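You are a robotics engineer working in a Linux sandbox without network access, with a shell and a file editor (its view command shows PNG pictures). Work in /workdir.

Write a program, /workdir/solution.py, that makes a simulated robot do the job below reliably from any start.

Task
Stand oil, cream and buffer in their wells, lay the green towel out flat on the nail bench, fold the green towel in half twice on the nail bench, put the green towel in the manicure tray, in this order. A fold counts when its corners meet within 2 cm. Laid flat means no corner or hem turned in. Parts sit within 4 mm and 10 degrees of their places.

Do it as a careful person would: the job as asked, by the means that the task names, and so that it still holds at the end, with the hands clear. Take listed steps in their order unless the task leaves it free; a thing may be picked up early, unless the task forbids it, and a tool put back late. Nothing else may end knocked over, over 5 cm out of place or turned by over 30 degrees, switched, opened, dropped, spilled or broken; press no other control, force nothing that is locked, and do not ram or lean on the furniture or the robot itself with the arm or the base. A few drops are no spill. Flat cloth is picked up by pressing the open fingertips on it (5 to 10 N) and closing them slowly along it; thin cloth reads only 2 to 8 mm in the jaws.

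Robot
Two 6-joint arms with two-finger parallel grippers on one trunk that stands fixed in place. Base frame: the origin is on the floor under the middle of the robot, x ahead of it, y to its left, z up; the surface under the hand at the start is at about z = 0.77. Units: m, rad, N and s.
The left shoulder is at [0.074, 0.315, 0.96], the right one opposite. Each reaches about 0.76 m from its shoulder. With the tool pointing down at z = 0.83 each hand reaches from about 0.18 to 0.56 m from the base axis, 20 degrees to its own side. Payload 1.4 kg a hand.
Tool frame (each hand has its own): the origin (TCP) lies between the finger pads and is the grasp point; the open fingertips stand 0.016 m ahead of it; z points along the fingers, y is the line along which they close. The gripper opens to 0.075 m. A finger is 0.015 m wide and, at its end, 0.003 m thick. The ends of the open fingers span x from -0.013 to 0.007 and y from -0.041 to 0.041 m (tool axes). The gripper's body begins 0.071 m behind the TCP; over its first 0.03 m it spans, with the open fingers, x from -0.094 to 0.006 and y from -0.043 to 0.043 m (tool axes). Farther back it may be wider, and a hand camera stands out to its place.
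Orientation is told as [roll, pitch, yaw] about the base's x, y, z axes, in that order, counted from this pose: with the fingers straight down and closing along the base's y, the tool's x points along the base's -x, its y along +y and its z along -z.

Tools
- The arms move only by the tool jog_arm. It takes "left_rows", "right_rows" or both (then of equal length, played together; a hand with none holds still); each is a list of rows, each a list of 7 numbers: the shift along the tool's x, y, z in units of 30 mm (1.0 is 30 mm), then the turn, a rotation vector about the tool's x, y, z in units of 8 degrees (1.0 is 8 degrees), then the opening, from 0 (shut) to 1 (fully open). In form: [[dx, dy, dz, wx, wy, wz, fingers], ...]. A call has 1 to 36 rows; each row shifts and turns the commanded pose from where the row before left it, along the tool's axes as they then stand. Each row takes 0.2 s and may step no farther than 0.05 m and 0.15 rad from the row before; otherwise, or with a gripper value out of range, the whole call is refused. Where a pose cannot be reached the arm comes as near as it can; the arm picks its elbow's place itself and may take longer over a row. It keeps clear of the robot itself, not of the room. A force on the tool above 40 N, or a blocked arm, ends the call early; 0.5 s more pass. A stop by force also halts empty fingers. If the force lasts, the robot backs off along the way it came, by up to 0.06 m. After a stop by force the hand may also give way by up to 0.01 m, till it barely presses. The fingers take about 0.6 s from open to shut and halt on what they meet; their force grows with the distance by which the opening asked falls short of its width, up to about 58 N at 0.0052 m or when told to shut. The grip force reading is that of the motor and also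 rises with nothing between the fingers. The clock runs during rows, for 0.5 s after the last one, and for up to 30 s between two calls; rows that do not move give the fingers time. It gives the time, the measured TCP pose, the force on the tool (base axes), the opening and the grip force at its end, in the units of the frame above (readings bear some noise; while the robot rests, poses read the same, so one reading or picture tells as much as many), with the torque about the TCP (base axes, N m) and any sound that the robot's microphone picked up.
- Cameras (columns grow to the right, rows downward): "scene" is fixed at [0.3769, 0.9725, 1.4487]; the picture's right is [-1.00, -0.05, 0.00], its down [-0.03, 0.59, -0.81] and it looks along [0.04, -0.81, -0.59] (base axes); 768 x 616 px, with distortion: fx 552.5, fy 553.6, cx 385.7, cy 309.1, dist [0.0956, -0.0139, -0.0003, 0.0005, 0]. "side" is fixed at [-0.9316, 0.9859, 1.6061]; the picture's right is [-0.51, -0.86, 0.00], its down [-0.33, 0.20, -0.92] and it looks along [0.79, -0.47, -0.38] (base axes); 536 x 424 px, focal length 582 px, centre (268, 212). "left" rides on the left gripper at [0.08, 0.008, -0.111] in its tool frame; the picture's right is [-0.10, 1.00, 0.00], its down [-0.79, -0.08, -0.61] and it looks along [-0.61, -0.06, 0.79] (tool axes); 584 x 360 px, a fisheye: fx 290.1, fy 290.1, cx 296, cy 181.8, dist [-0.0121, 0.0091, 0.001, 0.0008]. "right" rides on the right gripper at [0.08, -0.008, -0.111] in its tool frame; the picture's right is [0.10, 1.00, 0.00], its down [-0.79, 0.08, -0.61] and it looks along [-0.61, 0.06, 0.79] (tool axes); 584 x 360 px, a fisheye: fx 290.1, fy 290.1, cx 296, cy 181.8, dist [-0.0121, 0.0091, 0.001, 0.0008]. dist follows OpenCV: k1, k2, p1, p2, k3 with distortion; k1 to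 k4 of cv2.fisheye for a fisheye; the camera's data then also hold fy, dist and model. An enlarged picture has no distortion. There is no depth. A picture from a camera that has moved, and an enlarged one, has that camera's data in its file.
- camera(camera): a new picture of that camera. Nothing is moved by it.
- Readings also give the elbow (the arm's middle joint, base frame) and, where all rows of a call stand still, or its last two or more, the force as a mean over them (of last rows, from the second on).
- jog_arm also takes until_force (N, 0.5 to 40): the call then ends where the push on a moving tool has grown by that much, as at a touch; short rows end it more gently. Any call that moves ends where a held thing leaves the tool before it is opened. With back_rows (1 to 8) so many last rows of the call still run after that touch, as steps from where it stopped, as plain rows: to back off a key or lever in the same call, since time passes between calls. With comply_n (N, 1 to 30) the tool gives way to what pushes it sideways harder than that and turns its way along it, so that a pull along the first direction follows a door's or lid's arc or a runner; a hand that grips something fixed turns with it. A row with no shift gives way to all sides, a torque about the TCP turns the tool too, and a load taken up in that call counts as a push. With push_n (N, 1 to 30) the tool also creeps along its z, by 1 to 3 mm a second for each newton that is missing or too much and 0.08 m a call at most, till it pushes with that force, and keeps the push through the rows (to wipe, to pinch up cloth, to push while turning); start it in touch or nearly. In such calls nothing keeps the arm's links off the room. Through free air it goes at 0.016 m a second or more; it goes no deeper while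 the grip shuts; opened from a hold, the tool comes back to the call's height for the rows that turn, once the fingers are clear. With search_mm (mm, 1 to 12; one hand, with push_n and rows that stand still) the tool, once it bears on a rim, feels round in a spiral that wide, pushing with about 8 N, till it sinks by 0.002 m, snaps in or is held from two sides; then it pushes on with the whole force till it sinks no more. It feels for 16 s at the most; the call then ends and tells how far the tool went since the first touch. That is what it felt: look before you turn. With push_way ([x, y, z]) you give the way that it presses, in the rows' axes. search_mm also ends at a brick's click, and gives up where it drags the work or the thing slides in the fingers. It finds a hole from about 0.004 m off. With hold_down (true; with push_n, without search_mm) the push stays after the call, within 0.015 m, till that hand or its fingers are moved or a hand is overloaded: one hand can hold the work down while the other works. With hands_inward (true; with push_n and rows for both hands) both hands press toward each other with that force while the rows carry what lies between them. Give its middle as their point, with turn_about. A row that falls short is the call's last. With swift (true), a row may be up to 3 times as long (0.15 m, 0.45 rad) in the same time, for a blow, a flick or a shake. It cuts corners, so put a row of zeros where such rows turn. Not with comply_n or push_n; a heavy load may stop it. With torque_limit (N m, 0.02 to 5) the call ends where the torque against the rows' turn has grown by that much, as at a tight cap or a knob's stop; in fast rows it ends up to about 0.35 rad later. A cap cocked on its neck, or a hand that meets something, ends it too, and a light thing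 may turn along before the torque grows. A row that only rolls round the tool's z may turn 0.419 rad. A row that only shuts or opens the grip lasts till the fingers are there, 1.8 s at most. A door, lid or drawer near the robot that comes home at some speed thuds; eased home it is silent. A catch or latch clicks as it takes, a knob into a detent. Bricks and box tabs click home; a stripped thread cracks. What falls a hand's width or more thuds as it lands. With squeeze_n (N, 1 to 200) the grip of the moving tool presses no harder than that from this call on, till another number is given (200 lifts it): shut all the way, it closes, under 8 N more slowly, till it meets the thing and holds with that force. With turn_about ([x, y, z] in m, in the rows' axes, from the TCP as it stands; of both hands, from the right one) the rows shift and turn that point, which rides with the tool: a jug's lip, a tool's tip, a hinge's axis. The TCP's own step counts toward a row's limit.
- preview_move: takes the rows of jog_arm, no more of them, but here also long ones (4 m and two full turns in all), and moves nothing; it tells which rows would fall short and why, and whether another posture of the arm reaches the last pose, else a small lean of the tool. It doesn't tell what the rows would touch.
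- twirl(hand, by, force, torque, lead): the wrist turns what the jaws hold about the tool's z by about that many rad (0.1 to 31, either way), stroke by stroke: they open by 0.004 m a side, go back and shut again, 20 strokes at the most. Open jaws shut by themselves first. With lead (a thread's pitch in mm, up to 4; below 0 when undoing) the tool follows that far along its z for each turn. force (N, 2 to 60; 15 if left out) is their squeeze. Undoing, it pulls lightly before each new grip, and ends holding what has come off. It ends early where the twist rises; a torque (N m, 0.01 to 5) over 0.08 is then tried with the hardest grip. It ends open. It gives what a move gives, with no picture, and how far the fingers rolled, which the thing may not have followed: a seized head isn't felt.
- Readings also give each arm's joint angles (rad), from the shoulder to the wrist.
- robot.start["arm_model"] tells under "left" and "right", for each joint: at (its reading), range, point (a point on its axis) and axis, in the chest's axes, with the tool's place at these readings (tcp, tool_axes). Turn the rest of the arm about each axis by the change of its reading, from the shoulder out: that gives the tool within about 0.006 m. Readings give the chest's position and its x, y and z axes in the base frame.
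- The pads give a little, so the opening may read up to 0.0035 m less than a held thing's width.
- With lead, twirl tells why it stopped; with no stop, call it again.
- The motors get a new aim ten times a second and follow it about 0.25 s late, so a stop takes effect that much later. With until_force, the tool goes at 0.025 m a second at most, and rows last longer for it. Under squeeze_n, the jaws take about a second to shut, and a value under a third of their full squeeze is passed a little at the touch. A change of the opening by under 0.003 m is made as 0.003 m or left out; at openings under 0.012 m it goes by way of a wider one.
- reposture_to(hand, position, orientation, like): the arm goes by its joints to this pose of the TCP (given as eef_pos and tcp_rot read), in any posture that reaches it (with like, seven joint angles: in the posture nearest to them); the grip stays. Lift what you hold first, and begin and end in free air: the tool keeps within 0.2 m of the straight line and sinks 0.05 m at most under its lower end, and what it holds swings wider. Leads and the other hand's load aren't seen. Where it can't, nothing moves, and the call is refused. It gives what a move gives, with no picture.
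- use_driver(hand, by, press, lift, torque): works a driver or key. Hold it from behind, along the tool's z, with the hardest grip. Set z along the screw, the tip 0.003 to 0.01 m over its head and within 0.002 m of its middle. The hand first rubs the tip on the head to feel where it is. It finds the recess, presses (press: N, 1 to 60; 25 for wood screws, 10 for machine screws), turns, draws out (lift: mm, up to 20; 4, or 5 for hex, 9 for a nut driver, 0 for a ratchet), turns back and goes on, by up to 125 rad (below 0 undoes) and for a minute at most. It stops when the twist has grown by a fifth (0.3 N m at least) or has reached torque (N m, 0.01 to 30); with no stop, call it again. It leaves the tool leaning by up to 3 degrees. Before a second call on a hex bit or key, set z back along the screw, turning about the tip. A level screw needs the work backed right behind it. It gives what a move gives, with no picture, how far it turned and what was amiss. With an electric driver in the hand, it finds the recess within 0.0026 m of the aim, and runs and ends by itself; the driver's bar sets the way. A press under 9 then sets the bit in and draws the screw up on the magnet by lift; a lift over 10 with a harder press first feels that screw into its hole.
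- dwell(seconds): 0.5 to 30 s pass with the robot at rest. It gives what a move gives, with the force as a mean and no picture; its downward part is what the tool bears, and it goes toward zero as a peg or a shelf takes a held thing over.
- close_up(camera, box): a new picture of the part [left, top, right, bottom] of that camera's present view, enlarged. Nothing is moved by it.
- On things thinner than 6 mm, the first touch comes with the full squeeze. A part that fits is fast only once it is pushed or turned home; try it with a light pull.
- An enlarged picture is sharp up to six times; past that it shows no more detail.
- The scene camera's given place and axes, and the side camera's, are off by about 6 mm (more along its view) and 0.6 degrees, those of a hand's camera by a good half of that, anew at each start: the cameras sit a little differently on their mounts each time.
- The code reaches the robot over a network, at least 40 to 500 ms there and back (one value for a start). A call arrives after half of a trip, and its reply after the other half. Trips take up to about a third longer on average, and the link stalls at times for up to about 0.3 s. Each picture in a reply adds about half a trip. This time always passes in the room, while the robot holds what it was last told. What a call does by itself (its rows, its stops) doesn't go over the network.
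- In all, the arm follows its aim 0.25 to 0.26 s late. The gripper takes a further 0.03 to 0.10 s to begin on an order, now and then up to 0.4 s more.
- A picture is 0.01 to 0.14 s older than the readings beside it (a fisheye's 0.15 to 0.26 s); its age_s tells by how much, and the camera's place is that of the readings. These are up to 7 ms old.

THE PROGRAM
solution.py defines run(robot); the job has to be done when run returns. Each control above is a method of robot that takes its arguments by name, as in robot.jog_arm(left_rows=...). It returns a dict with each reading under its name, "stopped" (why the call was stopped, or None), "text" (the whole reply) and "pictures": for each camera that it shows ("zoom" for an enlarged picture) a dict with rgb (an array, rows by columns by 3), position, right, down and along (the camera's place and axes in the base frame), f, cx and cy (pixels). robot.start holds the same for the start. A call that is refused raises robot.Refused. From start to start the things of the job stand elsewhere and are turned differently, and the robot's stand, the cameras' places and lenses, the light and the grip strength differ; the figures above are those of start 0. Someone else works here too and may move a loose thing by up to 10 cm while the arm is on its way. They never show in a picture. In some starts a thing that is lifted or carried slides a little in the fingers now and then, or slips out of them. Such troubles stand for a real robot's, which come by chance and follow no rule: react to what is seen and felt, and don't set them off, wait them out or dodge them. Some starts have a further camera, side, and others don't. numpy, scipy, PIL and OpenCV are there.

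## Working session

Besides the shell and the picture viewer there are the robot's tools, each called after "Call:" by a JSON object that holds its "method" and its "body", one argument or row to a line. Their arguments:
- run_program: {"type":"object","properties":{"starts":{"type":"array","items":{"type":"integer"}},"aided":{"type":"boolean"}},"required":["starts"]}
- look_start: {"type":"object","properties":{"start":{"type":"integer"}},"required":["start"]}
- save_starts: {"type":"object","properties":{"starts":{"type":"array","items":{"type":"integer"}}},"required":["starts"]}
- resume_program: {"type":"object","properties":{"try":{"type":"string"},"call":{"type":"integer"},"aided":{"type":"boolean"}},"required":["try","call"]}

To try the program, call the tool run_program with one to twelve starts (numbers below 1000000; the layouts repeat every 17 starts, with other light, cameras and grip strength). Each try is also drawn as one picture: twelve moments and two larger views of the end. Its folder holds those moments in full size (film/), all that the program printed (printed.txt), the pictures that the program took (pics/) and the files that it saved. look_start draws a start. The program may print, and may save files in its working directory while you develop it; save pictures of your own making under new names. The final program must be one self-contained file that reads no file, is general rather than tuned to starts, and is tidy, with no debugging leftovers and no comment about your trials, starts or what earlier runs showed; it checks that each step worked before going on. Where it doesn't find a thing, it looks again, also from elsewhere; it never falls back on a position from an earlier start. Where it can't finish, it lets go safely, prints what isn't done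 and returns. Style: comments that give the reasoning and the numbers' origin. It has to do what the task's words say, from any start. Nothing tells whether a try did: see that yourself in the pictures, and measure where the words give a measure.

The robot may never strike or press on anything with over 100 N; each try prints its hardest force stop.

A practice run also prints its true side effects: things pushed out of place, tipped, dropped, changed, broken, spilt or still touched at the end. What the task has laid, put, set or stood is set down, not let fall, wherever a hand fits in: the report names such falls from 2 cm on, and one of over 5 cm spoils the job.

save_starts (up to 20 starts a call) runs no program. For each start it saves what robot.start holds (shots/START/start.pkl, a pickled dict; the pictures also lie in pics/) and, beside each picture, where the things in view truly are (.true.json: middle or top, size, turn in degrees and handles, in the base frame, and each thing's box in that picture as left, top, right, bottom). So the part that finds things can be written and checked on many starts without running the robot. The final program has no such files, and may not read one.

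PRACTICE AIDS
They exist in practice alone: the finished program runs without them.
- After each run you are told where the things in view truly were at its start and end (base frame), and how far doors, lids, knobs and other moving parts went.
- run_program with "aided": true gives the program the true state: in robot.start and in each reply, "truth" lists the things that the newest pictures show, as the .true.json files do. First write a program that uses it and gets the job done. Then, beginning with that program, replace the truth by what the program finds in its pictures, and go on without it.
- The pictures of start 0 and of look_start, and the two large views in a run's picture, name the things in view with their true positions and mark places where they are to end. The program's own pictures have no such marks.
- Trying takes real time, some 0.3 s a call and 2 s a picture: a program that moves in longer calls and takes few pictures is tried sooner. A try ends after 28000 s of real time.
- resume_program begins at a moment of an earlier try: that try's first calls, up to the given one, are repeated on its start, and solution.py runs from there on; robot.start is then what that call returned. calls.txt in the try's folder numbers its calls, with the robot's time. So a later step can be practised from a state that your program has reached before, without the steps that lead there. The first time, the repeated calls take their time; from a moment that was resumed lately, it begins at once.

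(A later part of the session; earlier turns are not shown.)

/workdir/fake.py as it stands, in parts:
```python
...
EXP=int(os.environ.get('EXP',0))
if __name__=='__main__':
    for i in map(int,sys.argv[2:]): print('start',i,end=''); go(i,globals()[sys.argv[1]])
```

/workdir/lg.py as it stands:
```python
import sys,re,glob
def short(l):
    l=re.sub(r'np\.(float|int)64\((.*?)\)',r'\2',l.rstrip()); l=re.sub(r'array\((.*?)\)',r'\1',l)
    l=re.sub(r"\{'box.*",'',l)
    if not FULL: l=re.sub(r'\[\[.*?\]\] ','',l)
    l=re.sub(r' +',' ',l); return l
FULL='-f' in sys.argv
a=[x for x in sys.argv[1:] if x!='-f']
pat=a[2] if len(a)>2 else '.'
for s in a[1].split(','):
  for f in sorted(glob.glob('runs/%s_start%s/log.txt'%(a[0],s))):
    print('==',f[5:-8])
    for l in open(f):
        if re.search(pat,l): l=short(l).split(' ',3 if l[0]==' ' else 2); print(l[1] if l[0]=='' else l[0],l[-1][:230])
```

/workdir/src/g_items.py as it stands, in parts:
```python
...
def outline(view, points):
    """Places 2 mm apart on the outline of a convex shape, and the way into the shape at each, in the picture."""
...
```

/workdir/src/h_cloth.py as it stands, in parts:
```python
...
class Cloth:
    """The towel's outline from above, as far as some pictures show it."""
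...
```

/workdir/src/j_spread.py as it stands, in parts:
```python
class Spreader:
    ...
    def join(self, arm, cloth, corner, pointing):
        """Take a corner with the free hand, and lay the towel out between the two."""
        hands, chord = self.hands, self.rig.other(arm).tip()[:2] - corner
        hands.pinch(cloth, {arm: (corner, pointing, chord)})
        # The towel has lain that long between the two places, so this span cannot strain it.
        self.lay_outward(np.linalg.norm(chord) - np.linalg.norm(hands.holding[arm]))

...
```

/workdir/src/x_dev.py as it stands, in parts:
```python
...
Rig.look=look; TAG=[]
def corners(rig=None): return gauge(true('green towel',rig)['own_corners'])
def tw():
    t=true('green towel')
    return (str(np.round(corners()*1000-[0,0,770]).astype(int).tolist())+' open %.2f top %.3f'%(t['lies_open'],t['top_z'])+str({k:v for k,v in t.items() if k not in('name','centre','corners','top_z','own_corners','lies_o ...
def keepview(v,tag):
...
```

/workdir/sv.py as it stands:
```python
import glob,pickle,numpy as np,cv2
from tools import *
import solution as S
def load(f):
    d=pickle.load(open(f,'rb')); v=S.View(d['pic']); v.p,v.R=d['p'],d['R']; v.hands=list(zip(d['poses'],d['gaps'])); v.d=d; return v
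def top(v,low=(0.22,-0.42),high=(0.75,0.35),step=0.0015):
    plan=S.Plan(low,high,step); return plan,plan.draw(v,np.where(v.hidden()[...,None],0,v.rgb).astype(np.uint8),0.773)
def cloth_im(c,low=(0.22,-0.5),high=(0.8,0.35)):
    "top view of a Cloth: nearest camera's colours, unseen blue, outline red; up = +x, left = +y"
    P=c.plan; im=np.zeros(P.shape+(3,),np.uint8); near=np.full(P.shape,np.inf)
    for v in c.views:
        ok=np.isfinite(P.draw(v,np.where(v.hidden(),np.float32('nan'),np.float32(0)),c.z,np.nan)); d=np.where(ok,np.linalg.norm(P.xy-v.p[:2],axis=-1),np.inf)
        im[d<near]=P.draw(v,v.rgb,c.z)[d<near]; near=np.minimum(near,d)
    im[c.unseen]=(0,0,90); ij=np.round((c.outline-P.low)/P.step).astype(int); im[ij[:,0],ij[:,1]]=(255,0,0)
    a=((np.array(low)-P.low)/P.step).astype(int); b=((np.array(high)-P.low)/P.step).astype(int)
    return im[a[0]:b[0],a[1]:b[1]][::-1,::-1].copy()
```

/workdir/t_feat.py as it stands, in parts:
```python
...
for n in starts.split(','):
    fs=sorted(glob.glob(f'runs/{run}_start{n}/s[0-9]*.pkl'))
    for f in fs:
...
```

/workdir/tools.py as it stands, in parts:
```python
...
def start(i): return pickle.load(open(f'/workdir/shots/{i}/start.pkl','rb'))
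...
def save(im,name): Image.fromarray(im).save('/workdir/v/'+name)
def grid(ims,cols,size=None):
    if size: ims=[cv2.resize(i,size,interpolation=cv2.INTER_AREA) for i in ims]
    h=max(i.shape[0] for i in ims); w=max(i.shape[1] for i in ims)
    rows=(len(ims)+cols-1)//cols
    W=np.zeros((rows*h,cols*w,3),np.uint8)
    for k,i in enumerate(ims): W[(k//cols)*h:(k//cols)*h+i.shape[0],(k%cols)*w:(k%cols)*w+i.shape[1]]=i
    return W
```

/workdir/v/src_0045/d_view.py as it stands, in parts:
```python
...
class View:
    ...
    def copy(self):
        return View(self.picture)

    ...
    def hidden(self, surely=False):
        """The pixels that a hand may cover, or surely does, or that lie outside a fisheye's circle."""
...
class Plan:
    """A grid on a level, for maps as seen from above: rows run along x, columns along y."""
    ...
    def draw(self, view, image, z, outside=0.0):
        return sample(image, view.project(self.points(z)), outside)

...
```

```bash
cd /workdir && for s in 17 31 22; do python3 lg.py 036 $s 'inspect|near hem|flat|LOST| corner|down|swap|length|stopped' -f | sed 's/pinch off.*//; s/top [01].*//' | cut -c1-170; done
```

```text
== 036_start17
183.6 #114 inspect [[449, -152, 3], [309, -204, 3], [334, -319, 3], [526, -266, 72]] open 0.26 
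183.6 #114 near hem 159.1 area 0.30
192.3 #117 corner right [ 306. -211.5] true off 8.1 
220.4 #128 length 280.9 hem False
225.1 #131 corner left [368.3 -37.5] true off 15.5 
246.0 #139 stopped: ["row 17 (row 17: the arm can't take that pose from this posture; short by 0.021 m and 0.052 rad)"]
246.0 #139 LOST a move with the towel was stopped
256.1 #148 inspect [[437, 45, 5], [597, 21, 44], [447, -127, 20], [584, 176, 3]] open 0.33 
256.1 #148 near hem 208.6 area 0.33
265.0 #151 corner right [649.5 -77.5] true off 112.0 
293.9 #163 length 333.3 hem False
300.2 #166 corner left [325. 0.2] true off 22.9 
327.9 #180 swap left True
331.4 #182 corner left [437. 144.] true off 6.7 
359.2 #197 inspect [[562, 172, 12], [602, -3, 4], [378, -7, 11], [479, 188, 3]] open 0.36 
359.2 #197 near hem 232.9 area 0.37
367.9 #200 corner right [373.5 -9. ] true off 5.3 
397.3 #212 length 444.4 hem False
403.0 #215 corner left [513.8 118.5] true off 2.8 
430.3 #228 swap left False
439.9 #236 inspect [[591, 247, 3], [360, -89, 3], [615, -191, 4], [398, 125, 7]] open 0.61 
439.9 #236 near hem 226.0 area 0.63
450.3 #239 corner right [396. 125.2] true off 2.0 
477.3 #250 length 398.2 hem False
483.3 #253 corner left [305.3 102. ] true off 11.9 
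510.6 #266 swap left True
514.2 #268 corner left [337.5 141. ] true off 5.3 
545.9 #282 inspect [[399, -163, 3], [419, 246, 17], [565, 210, 12], [618, -98, 3]] open 0.77 
545.9 #282 near hem 403.3 area 0.79
549.4 #284 corner left [421.5 244.5] true off 3.1 
549.4 #285 corner right [ 399.8 -164.3] true off 1.3 
571.7 #293 down [[371.1, 170.6, 791.3], [ 347.4, -110.6, 780.1]] [[338, -110, 2], [358, 182, 8], [543, 250, 3], [550, -163, 7]] open 0.69 
579.2 #301 inspect [[326, -139, 3], [353, 210, 5], [543, 250, 3], [550, -163, 7]] open 0.73 
579.2 #301 near hem 350.5 area 0.74
582.5 #303 corner left [356.3 206.2] true off 4.5 
582.5 #304 corner right [ 326.3 -140.3] true off 1.4 
611.6 #320 inspect [[584, -148, 9], [575, 207, 11], [463, 268, 3], [413, -139, 6]] open 0.75 
611.6 #320 near hem 405.9 area 0.77
615.4 #322 corner left [463.5 267. ] true off 1.2 
615.4 #323 corner right [ 416.3 -141.8] true off 4.5 
637.1 #331 down [[341.9, 180.5, 775.8], [ 345.7, -110.3, 778. ]] [[530, -164, 4], [566, 228, 3], [338, 195, 2], [337, -120, 3]] open 0.73 
644.5 #339 inspect [[530, -164, 4], [566, 228, 3], [339, 237, 3], [327, -163, 3]] open 0.79 
644.5 #339 near hem 399.9 area 0.83
647.8 #341 corner left [340.5 231. ] true off 5.8 
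647.8 #342 corner right [ 327.8 -162.8] true off 0.7 
678.1 #359 inspect [[404, -158, 3], [448, 252, 10], [583, 226, 11], [585, -166, 6]] open 0.75 
678.1 #359 near hem 406.0 area 0.78
682.0 #361 corner left [450.8 252.7] true off 3.1 
682.0 #362 corner right [ 406.5 -159. ] true off 2.4 
704.8 #371 down [[335. , 179.6, 775.7], [ 344.9, -108.7, 777.9]] [[335, -118, 3], [330, 197, 3], [575, 239, 3], [526, -162, 3]] open 0.79 
712.1 #379 inspect [[335, -166, 3], [328, 234, 8], [582, 239, 3], [526, -162, 3]] open 0.85 
719.0 #382 corner right [ 338.3 -168.8] true off 4.0 
750.5 #395 length 432.9 hem False
757.0 #398 corner left [432.8 112.5] true off 2.7 
783.6 #411 swap left True
787.3 #413 corner left [345.5 147. ] true off 7.3 
807.6 #421 stopped: ['row 13 (row 13: joint 4 at its end (1 is at the shoulder); short by 0.008 m and 0.0 rad)']
807.6 #421 LOST a move with the towel was stopped
819.9 #430 inspect [[484, -119, 45], [496, 168, 14], [525, 212, 3], [476, -127, 3]] open 0.40 
819.9 #430 near hem 356.0 area 0.41
826.8 #433 corner right [ 469.5 -180. ] true off 53.3 
856.8 #445 length 397.2 hem True
862.7 #448 corner left [457.5 86.5] true off 9.0 
889.2 #461 swap left False
899.1 #469 inspect [[598, -39, 22], [578, 242, 9], [579, 230, 3], [516, -160, 3]] open 0.40 
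899.1 #469 near hem 395.8 area 0.43
907.2 #472 corner right [ 519.8 -160.9] true off 3.7 
937.5 #484 length 411.4 hem False
942.3 #487 corner left [421.5 100.5] true off 4.8 
972.2 #502 swap left False
974.9 #503 stopped: ["row 1 (row 1: the arm can't take that pose from this posture; short by 0.008 m and 0.0 rad)"]
982.7 #511 inspect [[441, -25, 3], [606, 235, 7], [591, 111, 3], [610, -152, 3]] open 0.34 
982.7 #511 TROUBLE the towel does not come to lie flat
== 036_start31
164.6 #92 inspect [[414, -254, 3], [264, -313, -11], [297, -304, 54], [533, -359, 34]] open 0.25 
164.6 #92 near hem 121.6 area 0.26
173.9 #95 corner right [ 287. -285.] true off 21.3 
202.4 #106 length 289.2 hem True
207.3 #109 corner left [ 297.5 -163.5] true off 61.1 
236.9 #123 swap left False
246.4 #131 inspect [[519, 111, 9], [459, -248, 5], [448, -115, 3], [482, 86, 3]] open 0.38 
246.4 #131 near hem 339.2 area 0.42
255.6 #134 corner right [ 481.5 -265.5] true off 28.3 
287.9 #146 length 421.4 hem False
294.7 #149 corner left [439.5 1.5] true off 8.2 
322.7 #162 swap left True
326.6 #164 corner left [378. 15.7] true off 11.4 
359.8 #179 inspect [[570, 103, 13], [557, -191, 20], [400, -271, 6], [423, 143, 3]] open 0.74 
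359.8 #179 near hem 410.7 area 0.78
363.6 #181 corner left [426.8 138.7] true off 5.6 
363.6 #182 corner right [ 402.8 -275.3] true off 5.3 
385.9 #190 down [[351.2, 84.8, 777.5], [ 360.7, -204. , 776.8]] [[596, 149, 3], [550, -257, 5], [352, -211, 3], [338, 107, 3]] open 0.81 
393.5 #198 inspect [[596, 149, 3], [550, -257, 5], [358, -248, 3], [335, 134, 6]] open 0.84 
393.5 #198 near hem 383.3 area 0.87
397.1 #200 corner left [338.3 128.2] true off 6.3 
397.1 #201 corner right [ 359.3 -248.3] true off 1.4 
429.5 #218 inspect [[412, 125, 3], [464, -225, 3], [592, -252, 9], [585, 112, 10]] open 0.71 
429.5 #218 near hem 371.6 area 0.75
433.6 #220 corner left [415.5 120. ] true off 6.2 
433.6 #221 corner right [ 453.8 -251.3] true off 27.9 
456.0 #229 down [[349.9, 86.7, 777. ], [ 346.8, -206.8, 773.3]] [[343, 108, 2], [356, -188, 3], [563, -277, 3], [576, 134, 3]] open 0.85 
463.6 #237 inspect [[340, 137, 4], [354, -204, 3], [563, -277, 3], [576, 134, 3]] open 0.88 
463.6 #237 near hem 372.8 area 0.91
467.1 #239 corner left [341.3 129.7] true off 7.0 
467.1 #240 corner right [ 337.5 -237. ] true off 36.6 
496.0 #255 inspect [[578, 99, 10], [601, -192, 18], [490, -255, 3], [420, 108, 5]] open 0.68 
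496.0 #255 near hem 381.6 area 0.73
500.0 #257 corner left [423.8 105.7] true off 4.5 
500.0 #258 corner right [ 491.3 -275.3] true off 20.7 
522.5 #266 down [[342.8, 85.3, 777. ], [ 341.9, -205.1, 774.8]] [[603, 134, 3], [579, -277, 11], [343, -201, 3], [342, 107, 2]] open 0.92 
530.1 #274 inspect [[602, 134, 3], [579, -277, 11], [334, -235, 3], [337, 132, 5]] open 0.95 
530.1 #274 flat? [471. 1.4 411. 262.2] [ 16.5 255.4 23.7 13.7] area 1.001
539.4 #277 corner right [ 578.3 -263.3] true off 14.0 
570.9 #290 length 408.6 hem False
577.0 #293 corner left [527.3 -0. ] true off 15.3 
603.4 #305 swap left False
613.0 #313 inspect [[416, 40, 3], [638, -269, 8], [376, -191, 3], [561, 120, 6]] open 0.58 
613.0 #313 near hem 239.5 area 0.62
622.3 #316 corner right [417. 37.5] true off 2.6 
649.6 #327 length 300.7 hem False
654.7 #330 corner left [ 426.8 -112.5] true off 15.2 
683.8 #344 swap left False
693.1 #352 inspect [[610, -2, 3], [291, -27, -1], [407, -277, 4], [538, -156, 3]] open 0.67 
693.1 #352 near hem 272.2 area 0.71
702.6 #355 LOST the right hand finds no pinch there
711.1 #361 inspect [[610, -2, 3], [291, -27, -1], [407, -277, 4], [538, -156, 3]] open 0.67 
711.1 #361 near hem 274.2 area 0.71
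720.2 #364 LOST the right hand finds no pinch there
728.8 #370 inspect [[610, -2, 3], [291, -27, -1], [407, -277, 4], [538, -156, 3]] open 0.67 
728.8 #370 near hem 273.2 area 0.71
738.1 #373 LOST the right hand finds no pinch there
746.3 #379 inspect [[610, -2, 3], [291, -27, -1], [407, -277, 4], [538, -156, 3]] open 0.67 
746.3 #379 near hem 273.2 area 0.71
755.4 #382 corner right [293. -33.] true off 6.4 
784.6 #394 length 369.8 hem True
791.9 #397 corner left [ 330.8 -125.3] true off 14.6 
828.5 #409 swap left False
838.8 #417 inspect [[560, 95, 21], [570, -168, 8], [385, -284, 3], [390, 128, 7]] open 0.82 
838.8 #417 near hem 411.0 area 0.87
843.2 #419 corner left [393.8 123.7] true off 5.8 
843.2 #420 corner right [ 385.5 -286.5] true off 2.9 
866.5 #428 down [[350.4, 87. , 777. ], [ 345.1, -210.2, 771.9]] [[534, 141, 3], [526, -266, 3], [336, -219, 2], [342, 109, 3]] open 0.80 
874.1 #436 inspect [[533, 141, 3], [526, -266, 3], [328, -252, 4], [338, 135, 8]] open 0.85 
874.1 #436 near hem 391.6 area 0.87
878.3 #438 corner left [341.3 128.2] true off 7.2 
878.3 #439 corner right [ 329.3 -254.3] true off 2.4 
908.5 #455 inspect [[413, 143, 3], [421, -271, 4], [586, -246, 9], [584, 117, 12]] open 0.75 
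908.5 #455 TROUBLE the towel does not come to lie flat
== 036_start22
269.1 #190 inspect [[435, -280, 3], [282, -324, 1], [322, -296, 58], [530, -410, 31]] open 0.22 
269.1 #190 near hem 105.2 area 0.27
278.2 #193 corner right [ 288.5 -381. ] true off 57.7 
289.6 #201 corner right [ 283.5 -360.8] true off 46.2 
318.4 #212 length 349.7 hem True
323.4 #215 corner left [296. -48.] true off 67.6 
346.6 #227 swap left False
354.9 #235 inspect [[504, 160, 8], [520, -158, 3], [656, -198, 30], [599, 143, 3]] open 0.51 
354.9 #235 near hem 292.2 area 0.54
362.9 #238 corner right [508.5 164. ] true off 5.8 
373.9 #244 stopped: stopped in row 4 (right hand): the held thing left the tool; the commanded pose is now the measured one
375.5 #246 LOST the right hand finds no pinch there
382.6 #252 inspect [[512, 186, 3], [516, -152, 3], [650, -216, 3], [603, 145, 3]] open 0.52 
382.6 #252 near hem 397.5 area 0.55
390.5 #255 corner right [ 646. -213.] true off 4.3 
416.4 #266 length 419.3 hem True
421.8 #269 corner left [502. -28.5] true off 4.5 
445.6 #281 swap left False
454.1 #289 inspect [[314, 170, 3], [349, -242, 3], [615, -194, 3], [583, 169, 3]] open 0.92 
454.1 #289 flat? [405.7 0.6 465.2 266.2] [ 30.6 33.3 263.8 23.1] area 0.955
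454.1 #289 near hem 406.3 area 0.96
456.8 #291 corner left [314.3 165.7] true off 4.6 
456.8 #292 corner right [ 348. -238.5] true off 3.6 
476.1 #299 down [[343.2, 122.5, 777.4], [ 360.2, -164.8, 779.6]] [[339, 140, 2], [356, -183, 3], [544, -239, 3], [591, 175, 3]] open 0.80 
482.3 #307 inspect [[335, 173, 4], [362, -219, 3], [544, -239, 3], [591, 175, 4]] open 0.83 
482.3 #307 near hem 388.5 area 0.87
484.9 #309 corner left [335.3 168.7] true off 4.5 
484.9 #310 corner right [ 359.3 -215.3] true off 4.2 
511.7 #326 inspect [[570, 132, 15], [579, -215, 9], [442, -243, 5], [411, 171, 10]] open 0.74 
511.7 #326 near hem 404.5 area 0.75
515.0 #328 corner left [414.8 168.7] true off 4.0 
515.0 #329 corner right [ 443.3 -242.3] true off 1.1 
536.0 #338 down [[344.8, 120.2, 777. ], [ 364.8, -163.4, 782.1]] [[578, 174, 3], [580, -239, 3], [355, -177, 3], [339, 140, 3]] open 0.82 
542.6 #346 inspect [[578, 174, 3], [580, -239, 3], [347, -219, 3], [340, 173, 5]] open 0.87 
542.6 #346 flat? [390. 250. 409.2 227.4] [11.1 26.2 2.9 17.2] area 0.922
542.6 #346 near hem 388.5 area 0.92
545.6 #348 corner left [340.5 168. ] true off 5.3 
545.6 #349 corner right [ 345. -214.5] true off 4.5 
573.0 #366 inspect [[411, 183, 4], [406, -232, 6], [595, -218, 9], [582, 156, 9]] open 0.77 
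573.0 #366 near hem 405.8 area 0.80
576.0 #368 corner left [411.8 180.7] true off 2.6 
576.0 #369 corner right [ 405.8 -230.3] true off 1.8 
595.6 #377 down [[341. , 118.9, 777.9], [ 342. , -164.6, 776.8]] [[336, 136, 2], [339, -184, 3], [574, -235, 3], [570, 177, 3]] open 0.84 
601.8 #385 inspect [[339, 171, 4], [330, -223, 3], [574, -235, 3], [570, 177, 3]] open 0.88 
609.0 #388 corner right [ 329.3 -218.3] true off 4.5 
637.0 #399 length 423.5 hem False
641.1 #402 corner left [441.8 49.5] true off 2.6 
666.0 #415 swap left True
669.2 #417 corner left [342.5 76.5] true off 3.0 
694.6 #432 inspect [[591, 169, 9], [578, -206, 4], [444, -211, 5], [426, 189, 3]] open 0.68 
694.6 #432 near hem 378.8 area 0.74
697.9 #434 corner left [426.8 186.7] true off 2.6 
697.9 #435 corner right [ 425.3 -194.3] true off 24.8 
717.9 #443 down [[339.7, 126.6, 776.1], [ 358.2, -164.9, 783.3]] [[560, 170, 3], [521, -239, 5], [347, -175, 3], [334, 147, 3]] open 0.82 
724.4 #451 inspect [[560, 170, 3], [522, -239, 5], [319, -214, 3], [333, 177, 5]] open 0.86 
724.4 #451 flat? [387.5 232.1 416. 239.1] [ 8. 22.9 23.5 18.1] area 0.935
724.4 #451 near hem 390.3 area 0.94
727.1 #453 corner left [333.8 171.7] true off 5.7 
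727.1 #454 corner right [ 317.3 -210.8] true off 3.2 
764.1 #471 inspect [[400, 189, 4], [388, -225, 8], [594, -214, 9], [568, 156, 9]] open 0.78 
764.1 #471 near hem 406.7 area 0.82
767.0 #473 corner left [400.5 186. ] true off 3.3 
767.0 #474 corner right [ 386.3 -222.8] true off 2.5 
786.1 #481 down [[344.3, 120.9, 776.3], [ 343.3, -169.6, 778.4]] [[341, 138, 2], [337, -188, 3], [564, -236, 3], [578, 175, 3]] open 0.83 
792.3 #489 inspect [[343, 170, 3], [330, -220, 7], [564, -236, 3], [578, 175, 3]] open 0.86 
792.3 #489 near hem 388.7 area 0.90
794.9 #491 corner left [342.8 165.7] true off 4.6 
794.9 #492 corner right [ 329.3 -216.8] true off 3.0 
822.3 #509 inspect [[579, 153, 9], [581, -217, 9], [406, -238, 3], [406, 175, 3]] open 0.75 
822.3 #509 near hem 403.5 area 0.78
825.5 #511 corner left [407.3 171.7] true off 3.4 
825.5 #512 corner right [ 405. -234.] true off 4.2 
844.5 #519 down [[344.2, 117.3, 776. ], [ 355. , -165.4, 782. ]] [[605, 180, 3], [560, -218, 3], [347, -179, 3], [342, 137, 2]] open 0.91 
850.8 #527 inspect [[605, 180, 3], [560, -218, 3], [341, -217, 3], [339, 167, 3]] open 0.95 
850.8 #527 flat? [381.1 247. 410.8 259.4] [13.3 20.7 34.7 16.9] area 1.003
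859.4 #530 corner right [339.8 168.7] true off 1.5 
885.9 #542 length 407.6 hem False
892.4 #545 corner left [411. 31.5] true off 5.1 
918.2 #559 swap left True
921.7 #561 corner left [337.5 60.7] true off 2.8 
951.6 #575 inspect [[382, -221, 3], [420, 190, 9], [564, 150, 9], [600, -144, 3]] open 0.77 
951.6 #575 TROUBLE the towel does not come to lie flat
```

```bash
cd /workdir && ls runs/036_start22 | grep '^s' | tr '\n' ' ' | cut -c1-3000; cat > iv.py <<'E'
"iv.py RUN start:t0,t1.. : merged top views of 'inspect' surveys (4 views) picked by index"
import sys,re
from sv import *
def surveys(run,n):
    fs=sorted(glob.glob(f'runs/{run}_start{n}/s[0-9]*.pkl')); out=[]; k=0
    import pickle
    cams=[pickle.load(open(f,'rb'))['cam'][0] if 'listcomp' in f else '-' for f in fs]
    s=''.join(cams)
    for m in re.finditer('lrlr',s): out.append(fs[m.start():m.end()])
    return out
def merged(fs,step=0.001,z=0.776,mark=True):
    vs=[load(f) for f in fs]; v=vs[0]; t=v.d['towel']
    if t: C=np.array(t['own_corners'])@v.d['gauge'][0].T+v.d['gauge'][1]; c=C.mean(0)
    else: c=S.Cloth(vs).outline.mean(0); C=np.zeros((0,3))
    P=S.Plan((c[0]-0.19,c[1]-0.26),(c[0]+0.19,c[1]+0.26),step); im=np.zeros(P.shape+(3,),np.uint8); near=np.full(P.shape,np.inf)
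    for v in vs:
        ok=np.isfinite(P.draw(v,np.where(v.hidden(),np.float32('nan'),np.float32(0)),z,np.nan)); d=np.where(ok,np.linalg.norm(P.xy-v.p[:2],axis=-1),np.inf)
        im[d<near]=P.draw(v,v.rgb,z)[d<near]; near=np.minimum(near,d)
    im=im[::-1,::-1].copy(); uv=(np.array(P.shape)-1-(C[:,:2]-P.low)/P.step)[:,::-1]
    for k,q in enumerate(uv): cv2.circle(im,(int(q[0]),int(q[1])),2,(255,0,0),-1); cv2.putText(im,str(k),(int(q[0])+3,int(q[1])+4),0,0.4,(255,0,0),1)
    cv2.putText(im,fs[0][9:-13]+(' %.2f'%t['lies_open'] if t else ''),(4,14),0,0.45,(255,255,0),1); return im
if __name__=='__main__':
    ims=[]
    for a in sys.argv[2:]:
        n,ks=a.split(':'); sv=surveys(sys.argv[1],n)
        ims+=[merged(sv[int(k)]) for k in (ks.split(',') if ks else range(len(sv)))]
    save(grid(ims,3),'a.png'); print(len(ims))
E
python3 iv.py 036 22:3,4,5,6,7,8,10,12,14
```

```text
s001_find_tray.pkl s002_look.pkl s003_look.pkl s004_look.pkl s005_look.pkl s006_look.pkl s007_look.pkl s008_look.pkl s009_look.pkl s010_track_tray.pkl s011_look.pkl s012_genexpr.pkl s013_look.pkl s014_look.pkl s016_track_tray.pkl s017_look.pkl s018_genexpr.pkl s019_look.pkl s020_look.pkl s022_look.pkl s023_look.pkl s025_track_tray.pkl s026_look.pkl s027_genexpr.pkl s028_look.pkl s029_look.pkl s031_look.pkl s032_look.pkl s034_track_tray.pkl s035_look.pkl s036_survey.pkl s037_survey.pkl s038_survey.pkl s039_survey.pkl s040_pinch.pkl s041_pinch.pkl s042_survey.pkl s043_survey.pkl s044_pinch.pkl s045_survey.pkl s046_survey.pkl s047_survey.pkl s048_survey.pkl s049_survey.pkl s050_survey.pkl s051_pinch.pkl s052_pinch.pkl s053_survey.pkl s054_survey.pkl s055_survey.pkl s056_survey.pkl s057_pinch.pkl s058_survey.pkl s059_survey.pkl s060_pinch.pkl s061_survey.pkl s062_survey.pkl s063_survey.pkl s064_survey.pkl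 s065_survey.pkl s066_survey.pkl s067_pinch.pkl s068_pinch.pkl s069_survey.pkl s070_survey.pkl s071_survey.pkl s072_survey.pkl s073_pinch.pkl s074_pinch.pkl s075_survey.pkl s076_survey.pkl s077_survey.pkl s078_survey.pkl s079_pinch.pkl s080_pinch.pkl s081_survey.pkl s082_survey.pkl s083_survey.pkl s084_survey.pkl s085_pinch.pkl s086_pinch.pkl s087_survey.pkl s088_survey.pkl s089_survey.pkl s090_survey.pkl s091_pinch.pkl s092_pinch.pkl s093_survey.pkl s094_survey.pkl s095_survey.pkl s096_survey.pkl s097_pinch.pkl s098_survey.pkl s099_survey.pkl s100_pinch.pkl s101_survey.pkl s102_survey.pkl s103_pinch.pkl s104_survey.pkl s105_survey.pkl s106_survey.pkl s107_survey.pkl s108_pinch.pkl s109_pinch.pkl s110_survey.pkl s111_survey.pkl s112_survey.pkl s113_survey.pkl s114_pinch.pkl s115_pinch.pkl s116_survey.pkl s117_survey.pkl s118_survey.pkl s119_survey.pkl s120_pinch.pkl s121_pinch.pkl s122_survey.pkl s123_survey.pkl s124_survey.pkl s125_survey.pkl s126_pinch.pkl s127_pinch.pkl s128_survey.pkl s129_survey.pkl s130_survey.pkl s131_survey.pkl s132_pinch.pkl s133_pinch.pkl s134_survey.pkl s135_survey.pkl s136_survey.pkl s137_survey.pkl s138_pinch.pkl s139_survey.pkl s140_survey.pkl s141_pinch.pkl s142_survey.pkl s143_survey.pkl s144_pinch.pkl s145_survey.pkl s146_survey.pkl s147_survey.pkl s148_survey.pkl solution.py Traceback (most recent call last):
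  File "/workdir/iv.py", line 26, in <module>
    ims+=[merged(sv[int(k)]) for k in (ks.split(',') if ks else range(len(sv)))]
                 ~~^^^^^^^^
IndexError: list index out of range
```

View /workdir/v/a.png

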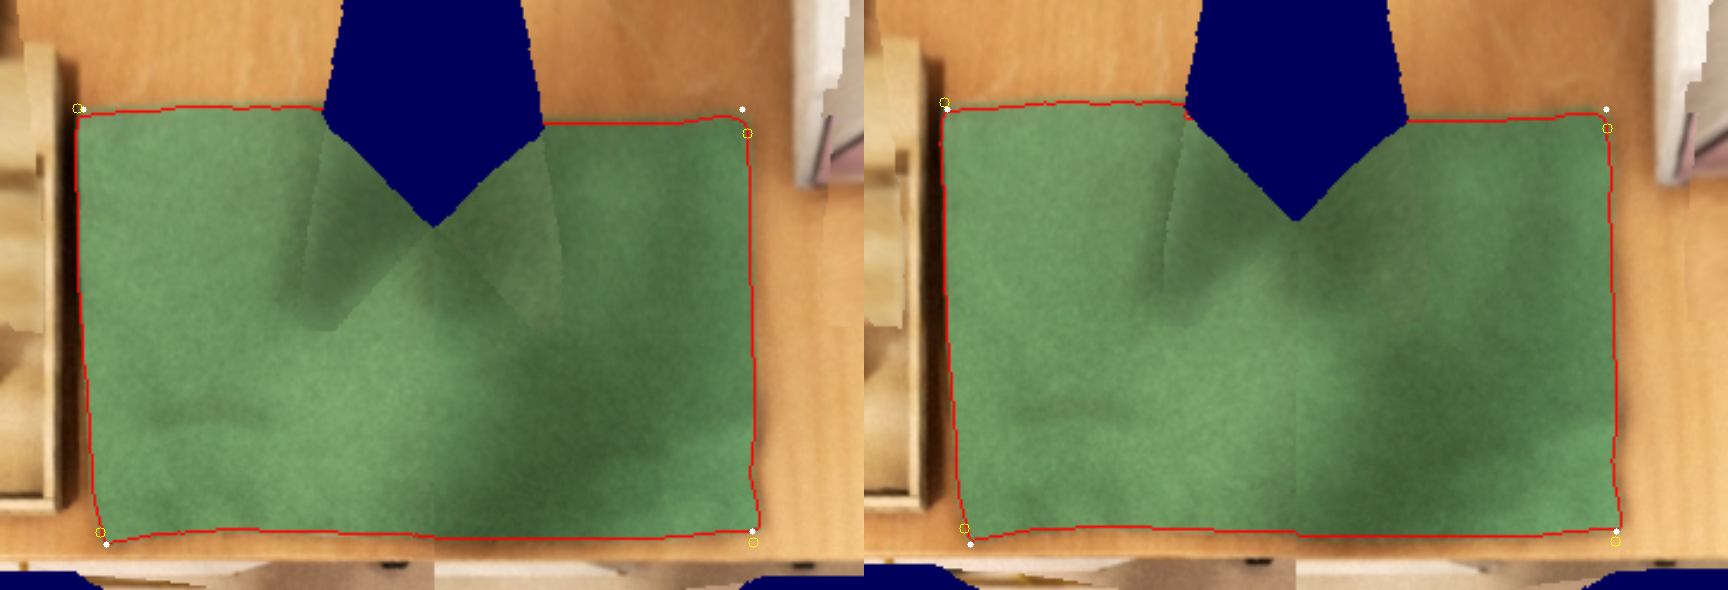

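```bash
cd /workdir && sed -i "s/'listcomp' in f/'survey' in f/" iv.py && python3 iv.py 036 22:3,4,5,6,7,8,10,12,14
```

```text
9
```

View /workdir/v/a.png

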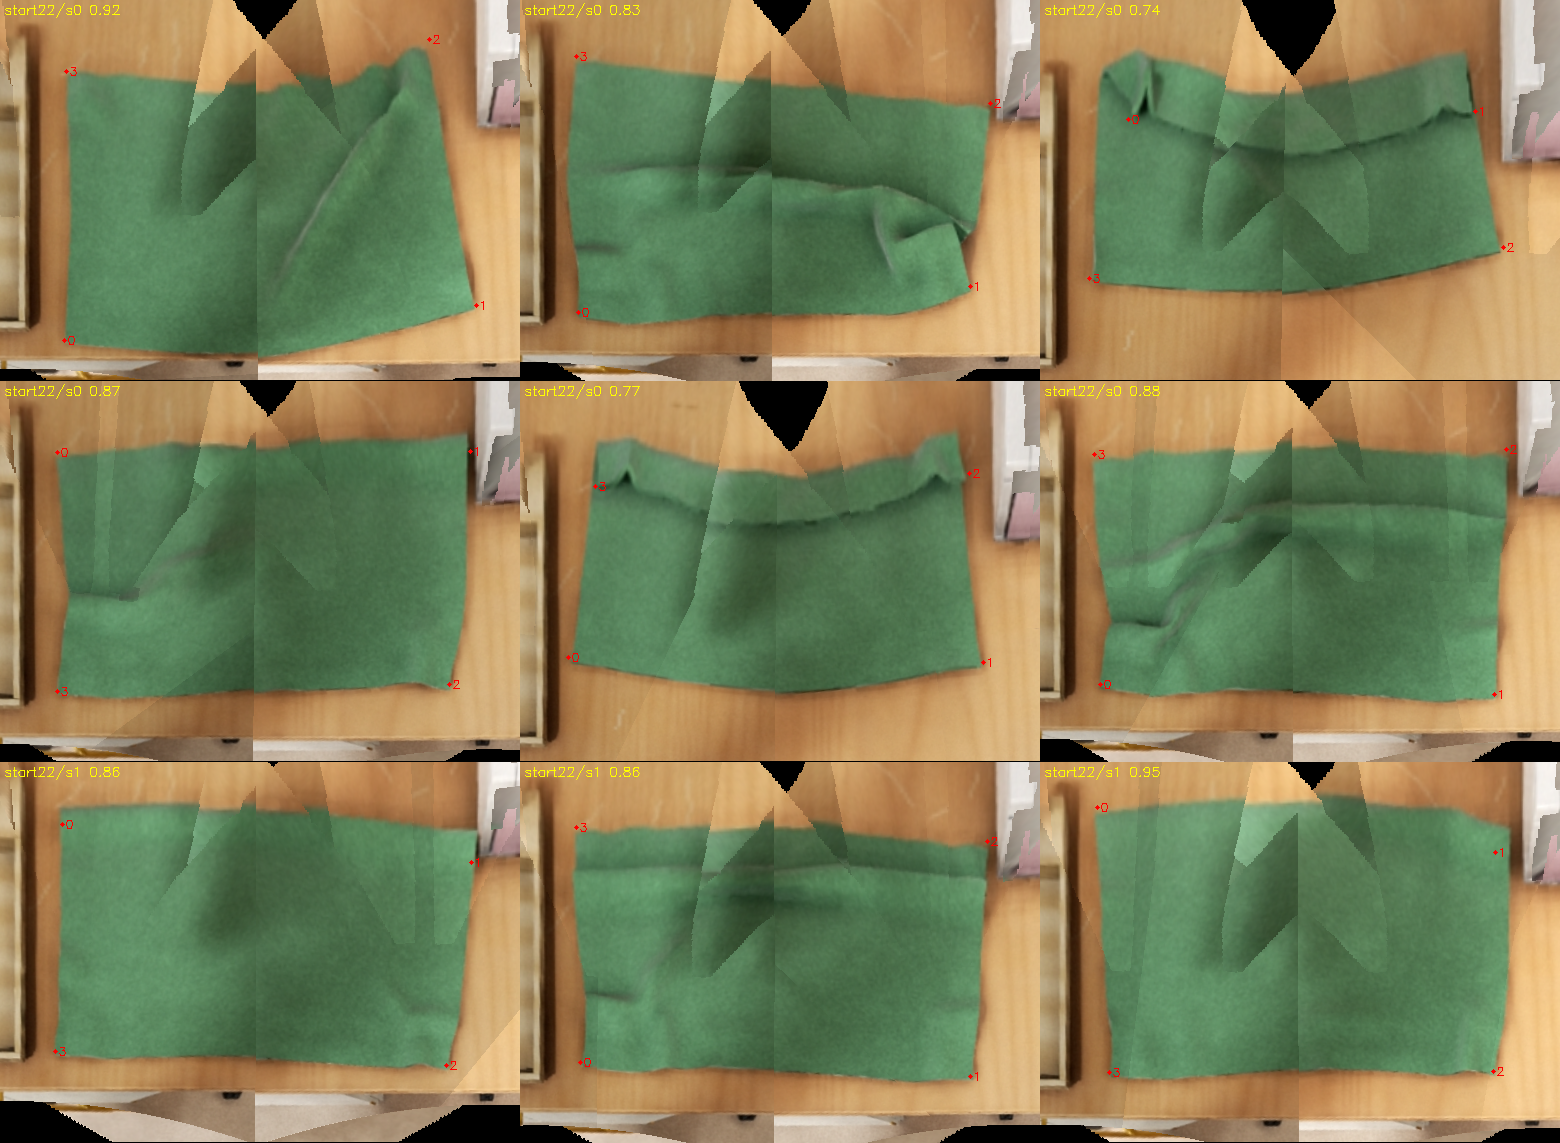

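```bash
cd /workdir && python3 - <<'E'
import iv,pickle
for n in (17,31,32):
    print(n,[(k,pickle.load(open(f[0],'rb'))['towel']['lies_open']) for k,f in enumerate(iv.surveys('036',n))])
E
python3 iv.py 036 17:5,7,9 31:3,5,7,16 32:3,5,7
```

```text
17 [(0, 0.26), (1, 0.33), (2, 0.36), (3, 0.61), (4, 0.77), (5, 0.73), (6, 0.75), (7, 0.79), (8, 0.75), (9, 0.85), (10, 0.4), (11, 0.4), (12, 0.34)]
31 [(0, 0.25), (1, 0.38), (2, 0.74), (3, 0.84), (4, 0.71), (5, 0.88), (6, 0.68), (7, 0.95), (8, 0.58), (9, 0.67), (10, 0.67), (11, 0.67), (12, 0.67), (13, 0.82), (14, 0.85), (15, 0.75)]
32 [(0, 0.27), (1, 0.27), (2, 0.48), (3, 0.8), (4, 0.86), (5, 0.76), (6, 0.97), (7, 0.77), (8, 0.86), (9, 0.58), (10, 0.82)]Traceback (most recent call last):
  File "/workdir/iv.py", line 26, in <module>
    ims+=[merged(sv[int(k)]) for k in (ks.split(',') if ks else range(len(sv)))]
                 ~~^^^^^^^^
IndexError: list index out of range
```

View /workdir/v/a.png

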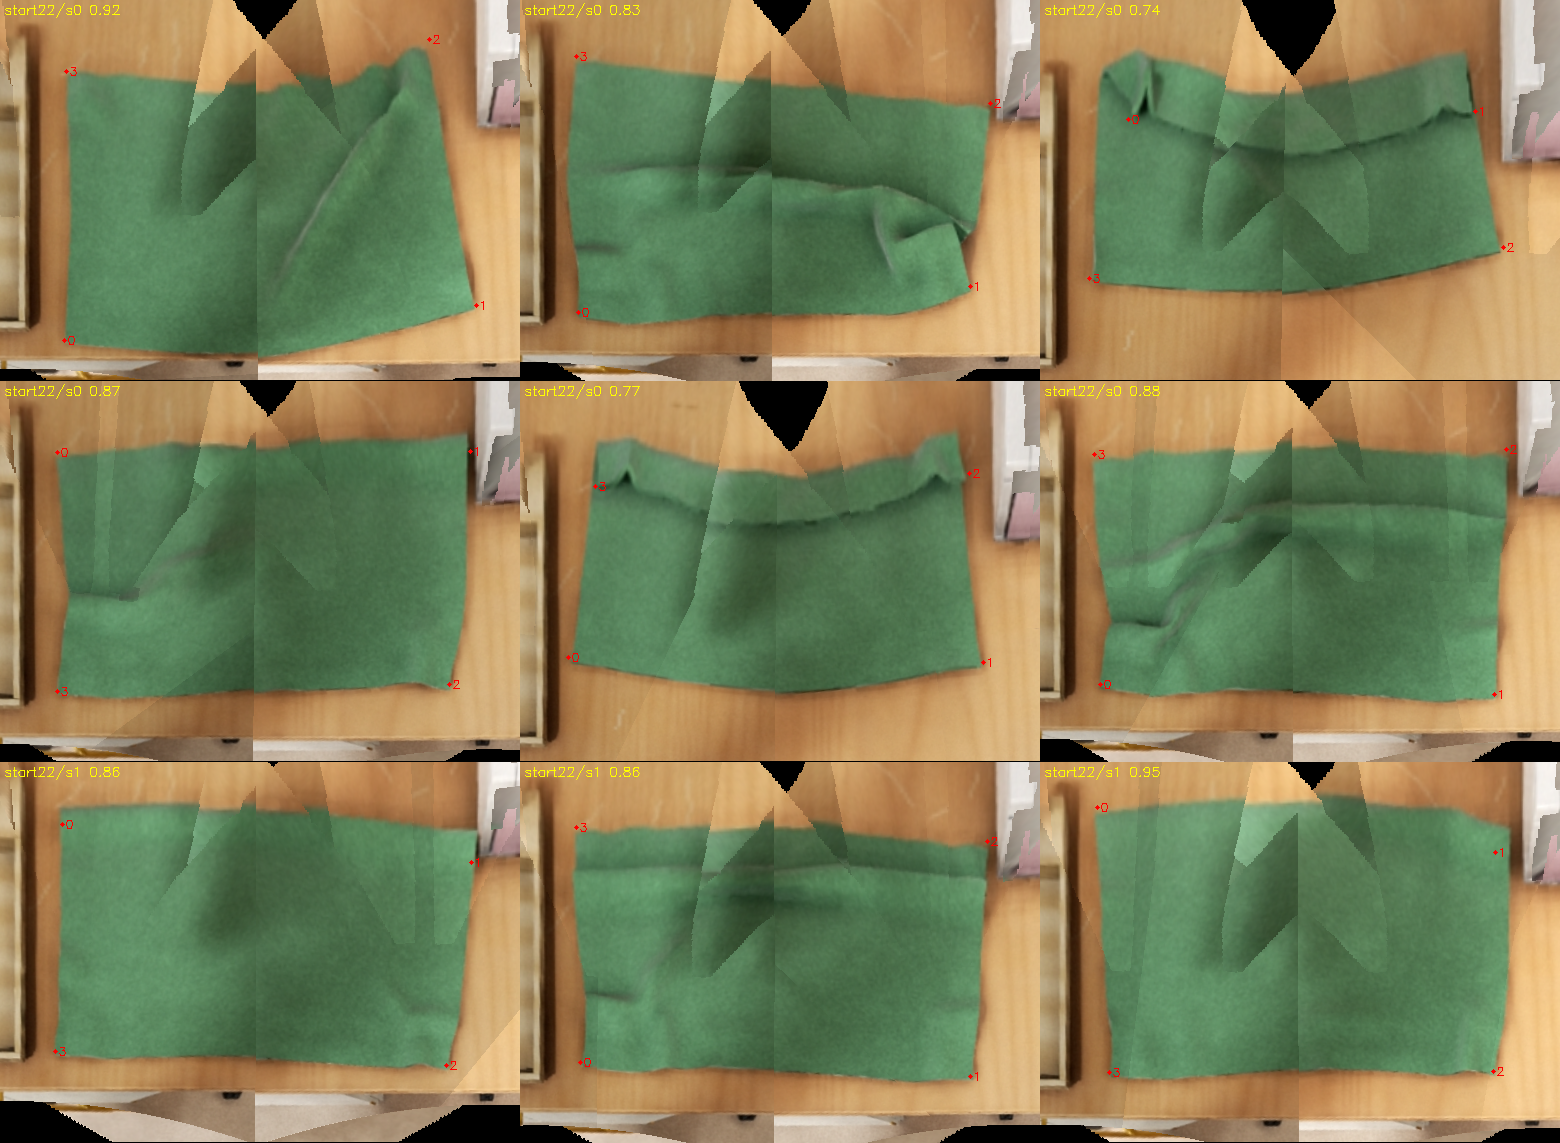

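```bash
cd /workdir && python3 iv.py 036 17:5,7,9 31:3,5,7,14 32:4,6,8 31:4,6
```

```text
12
```

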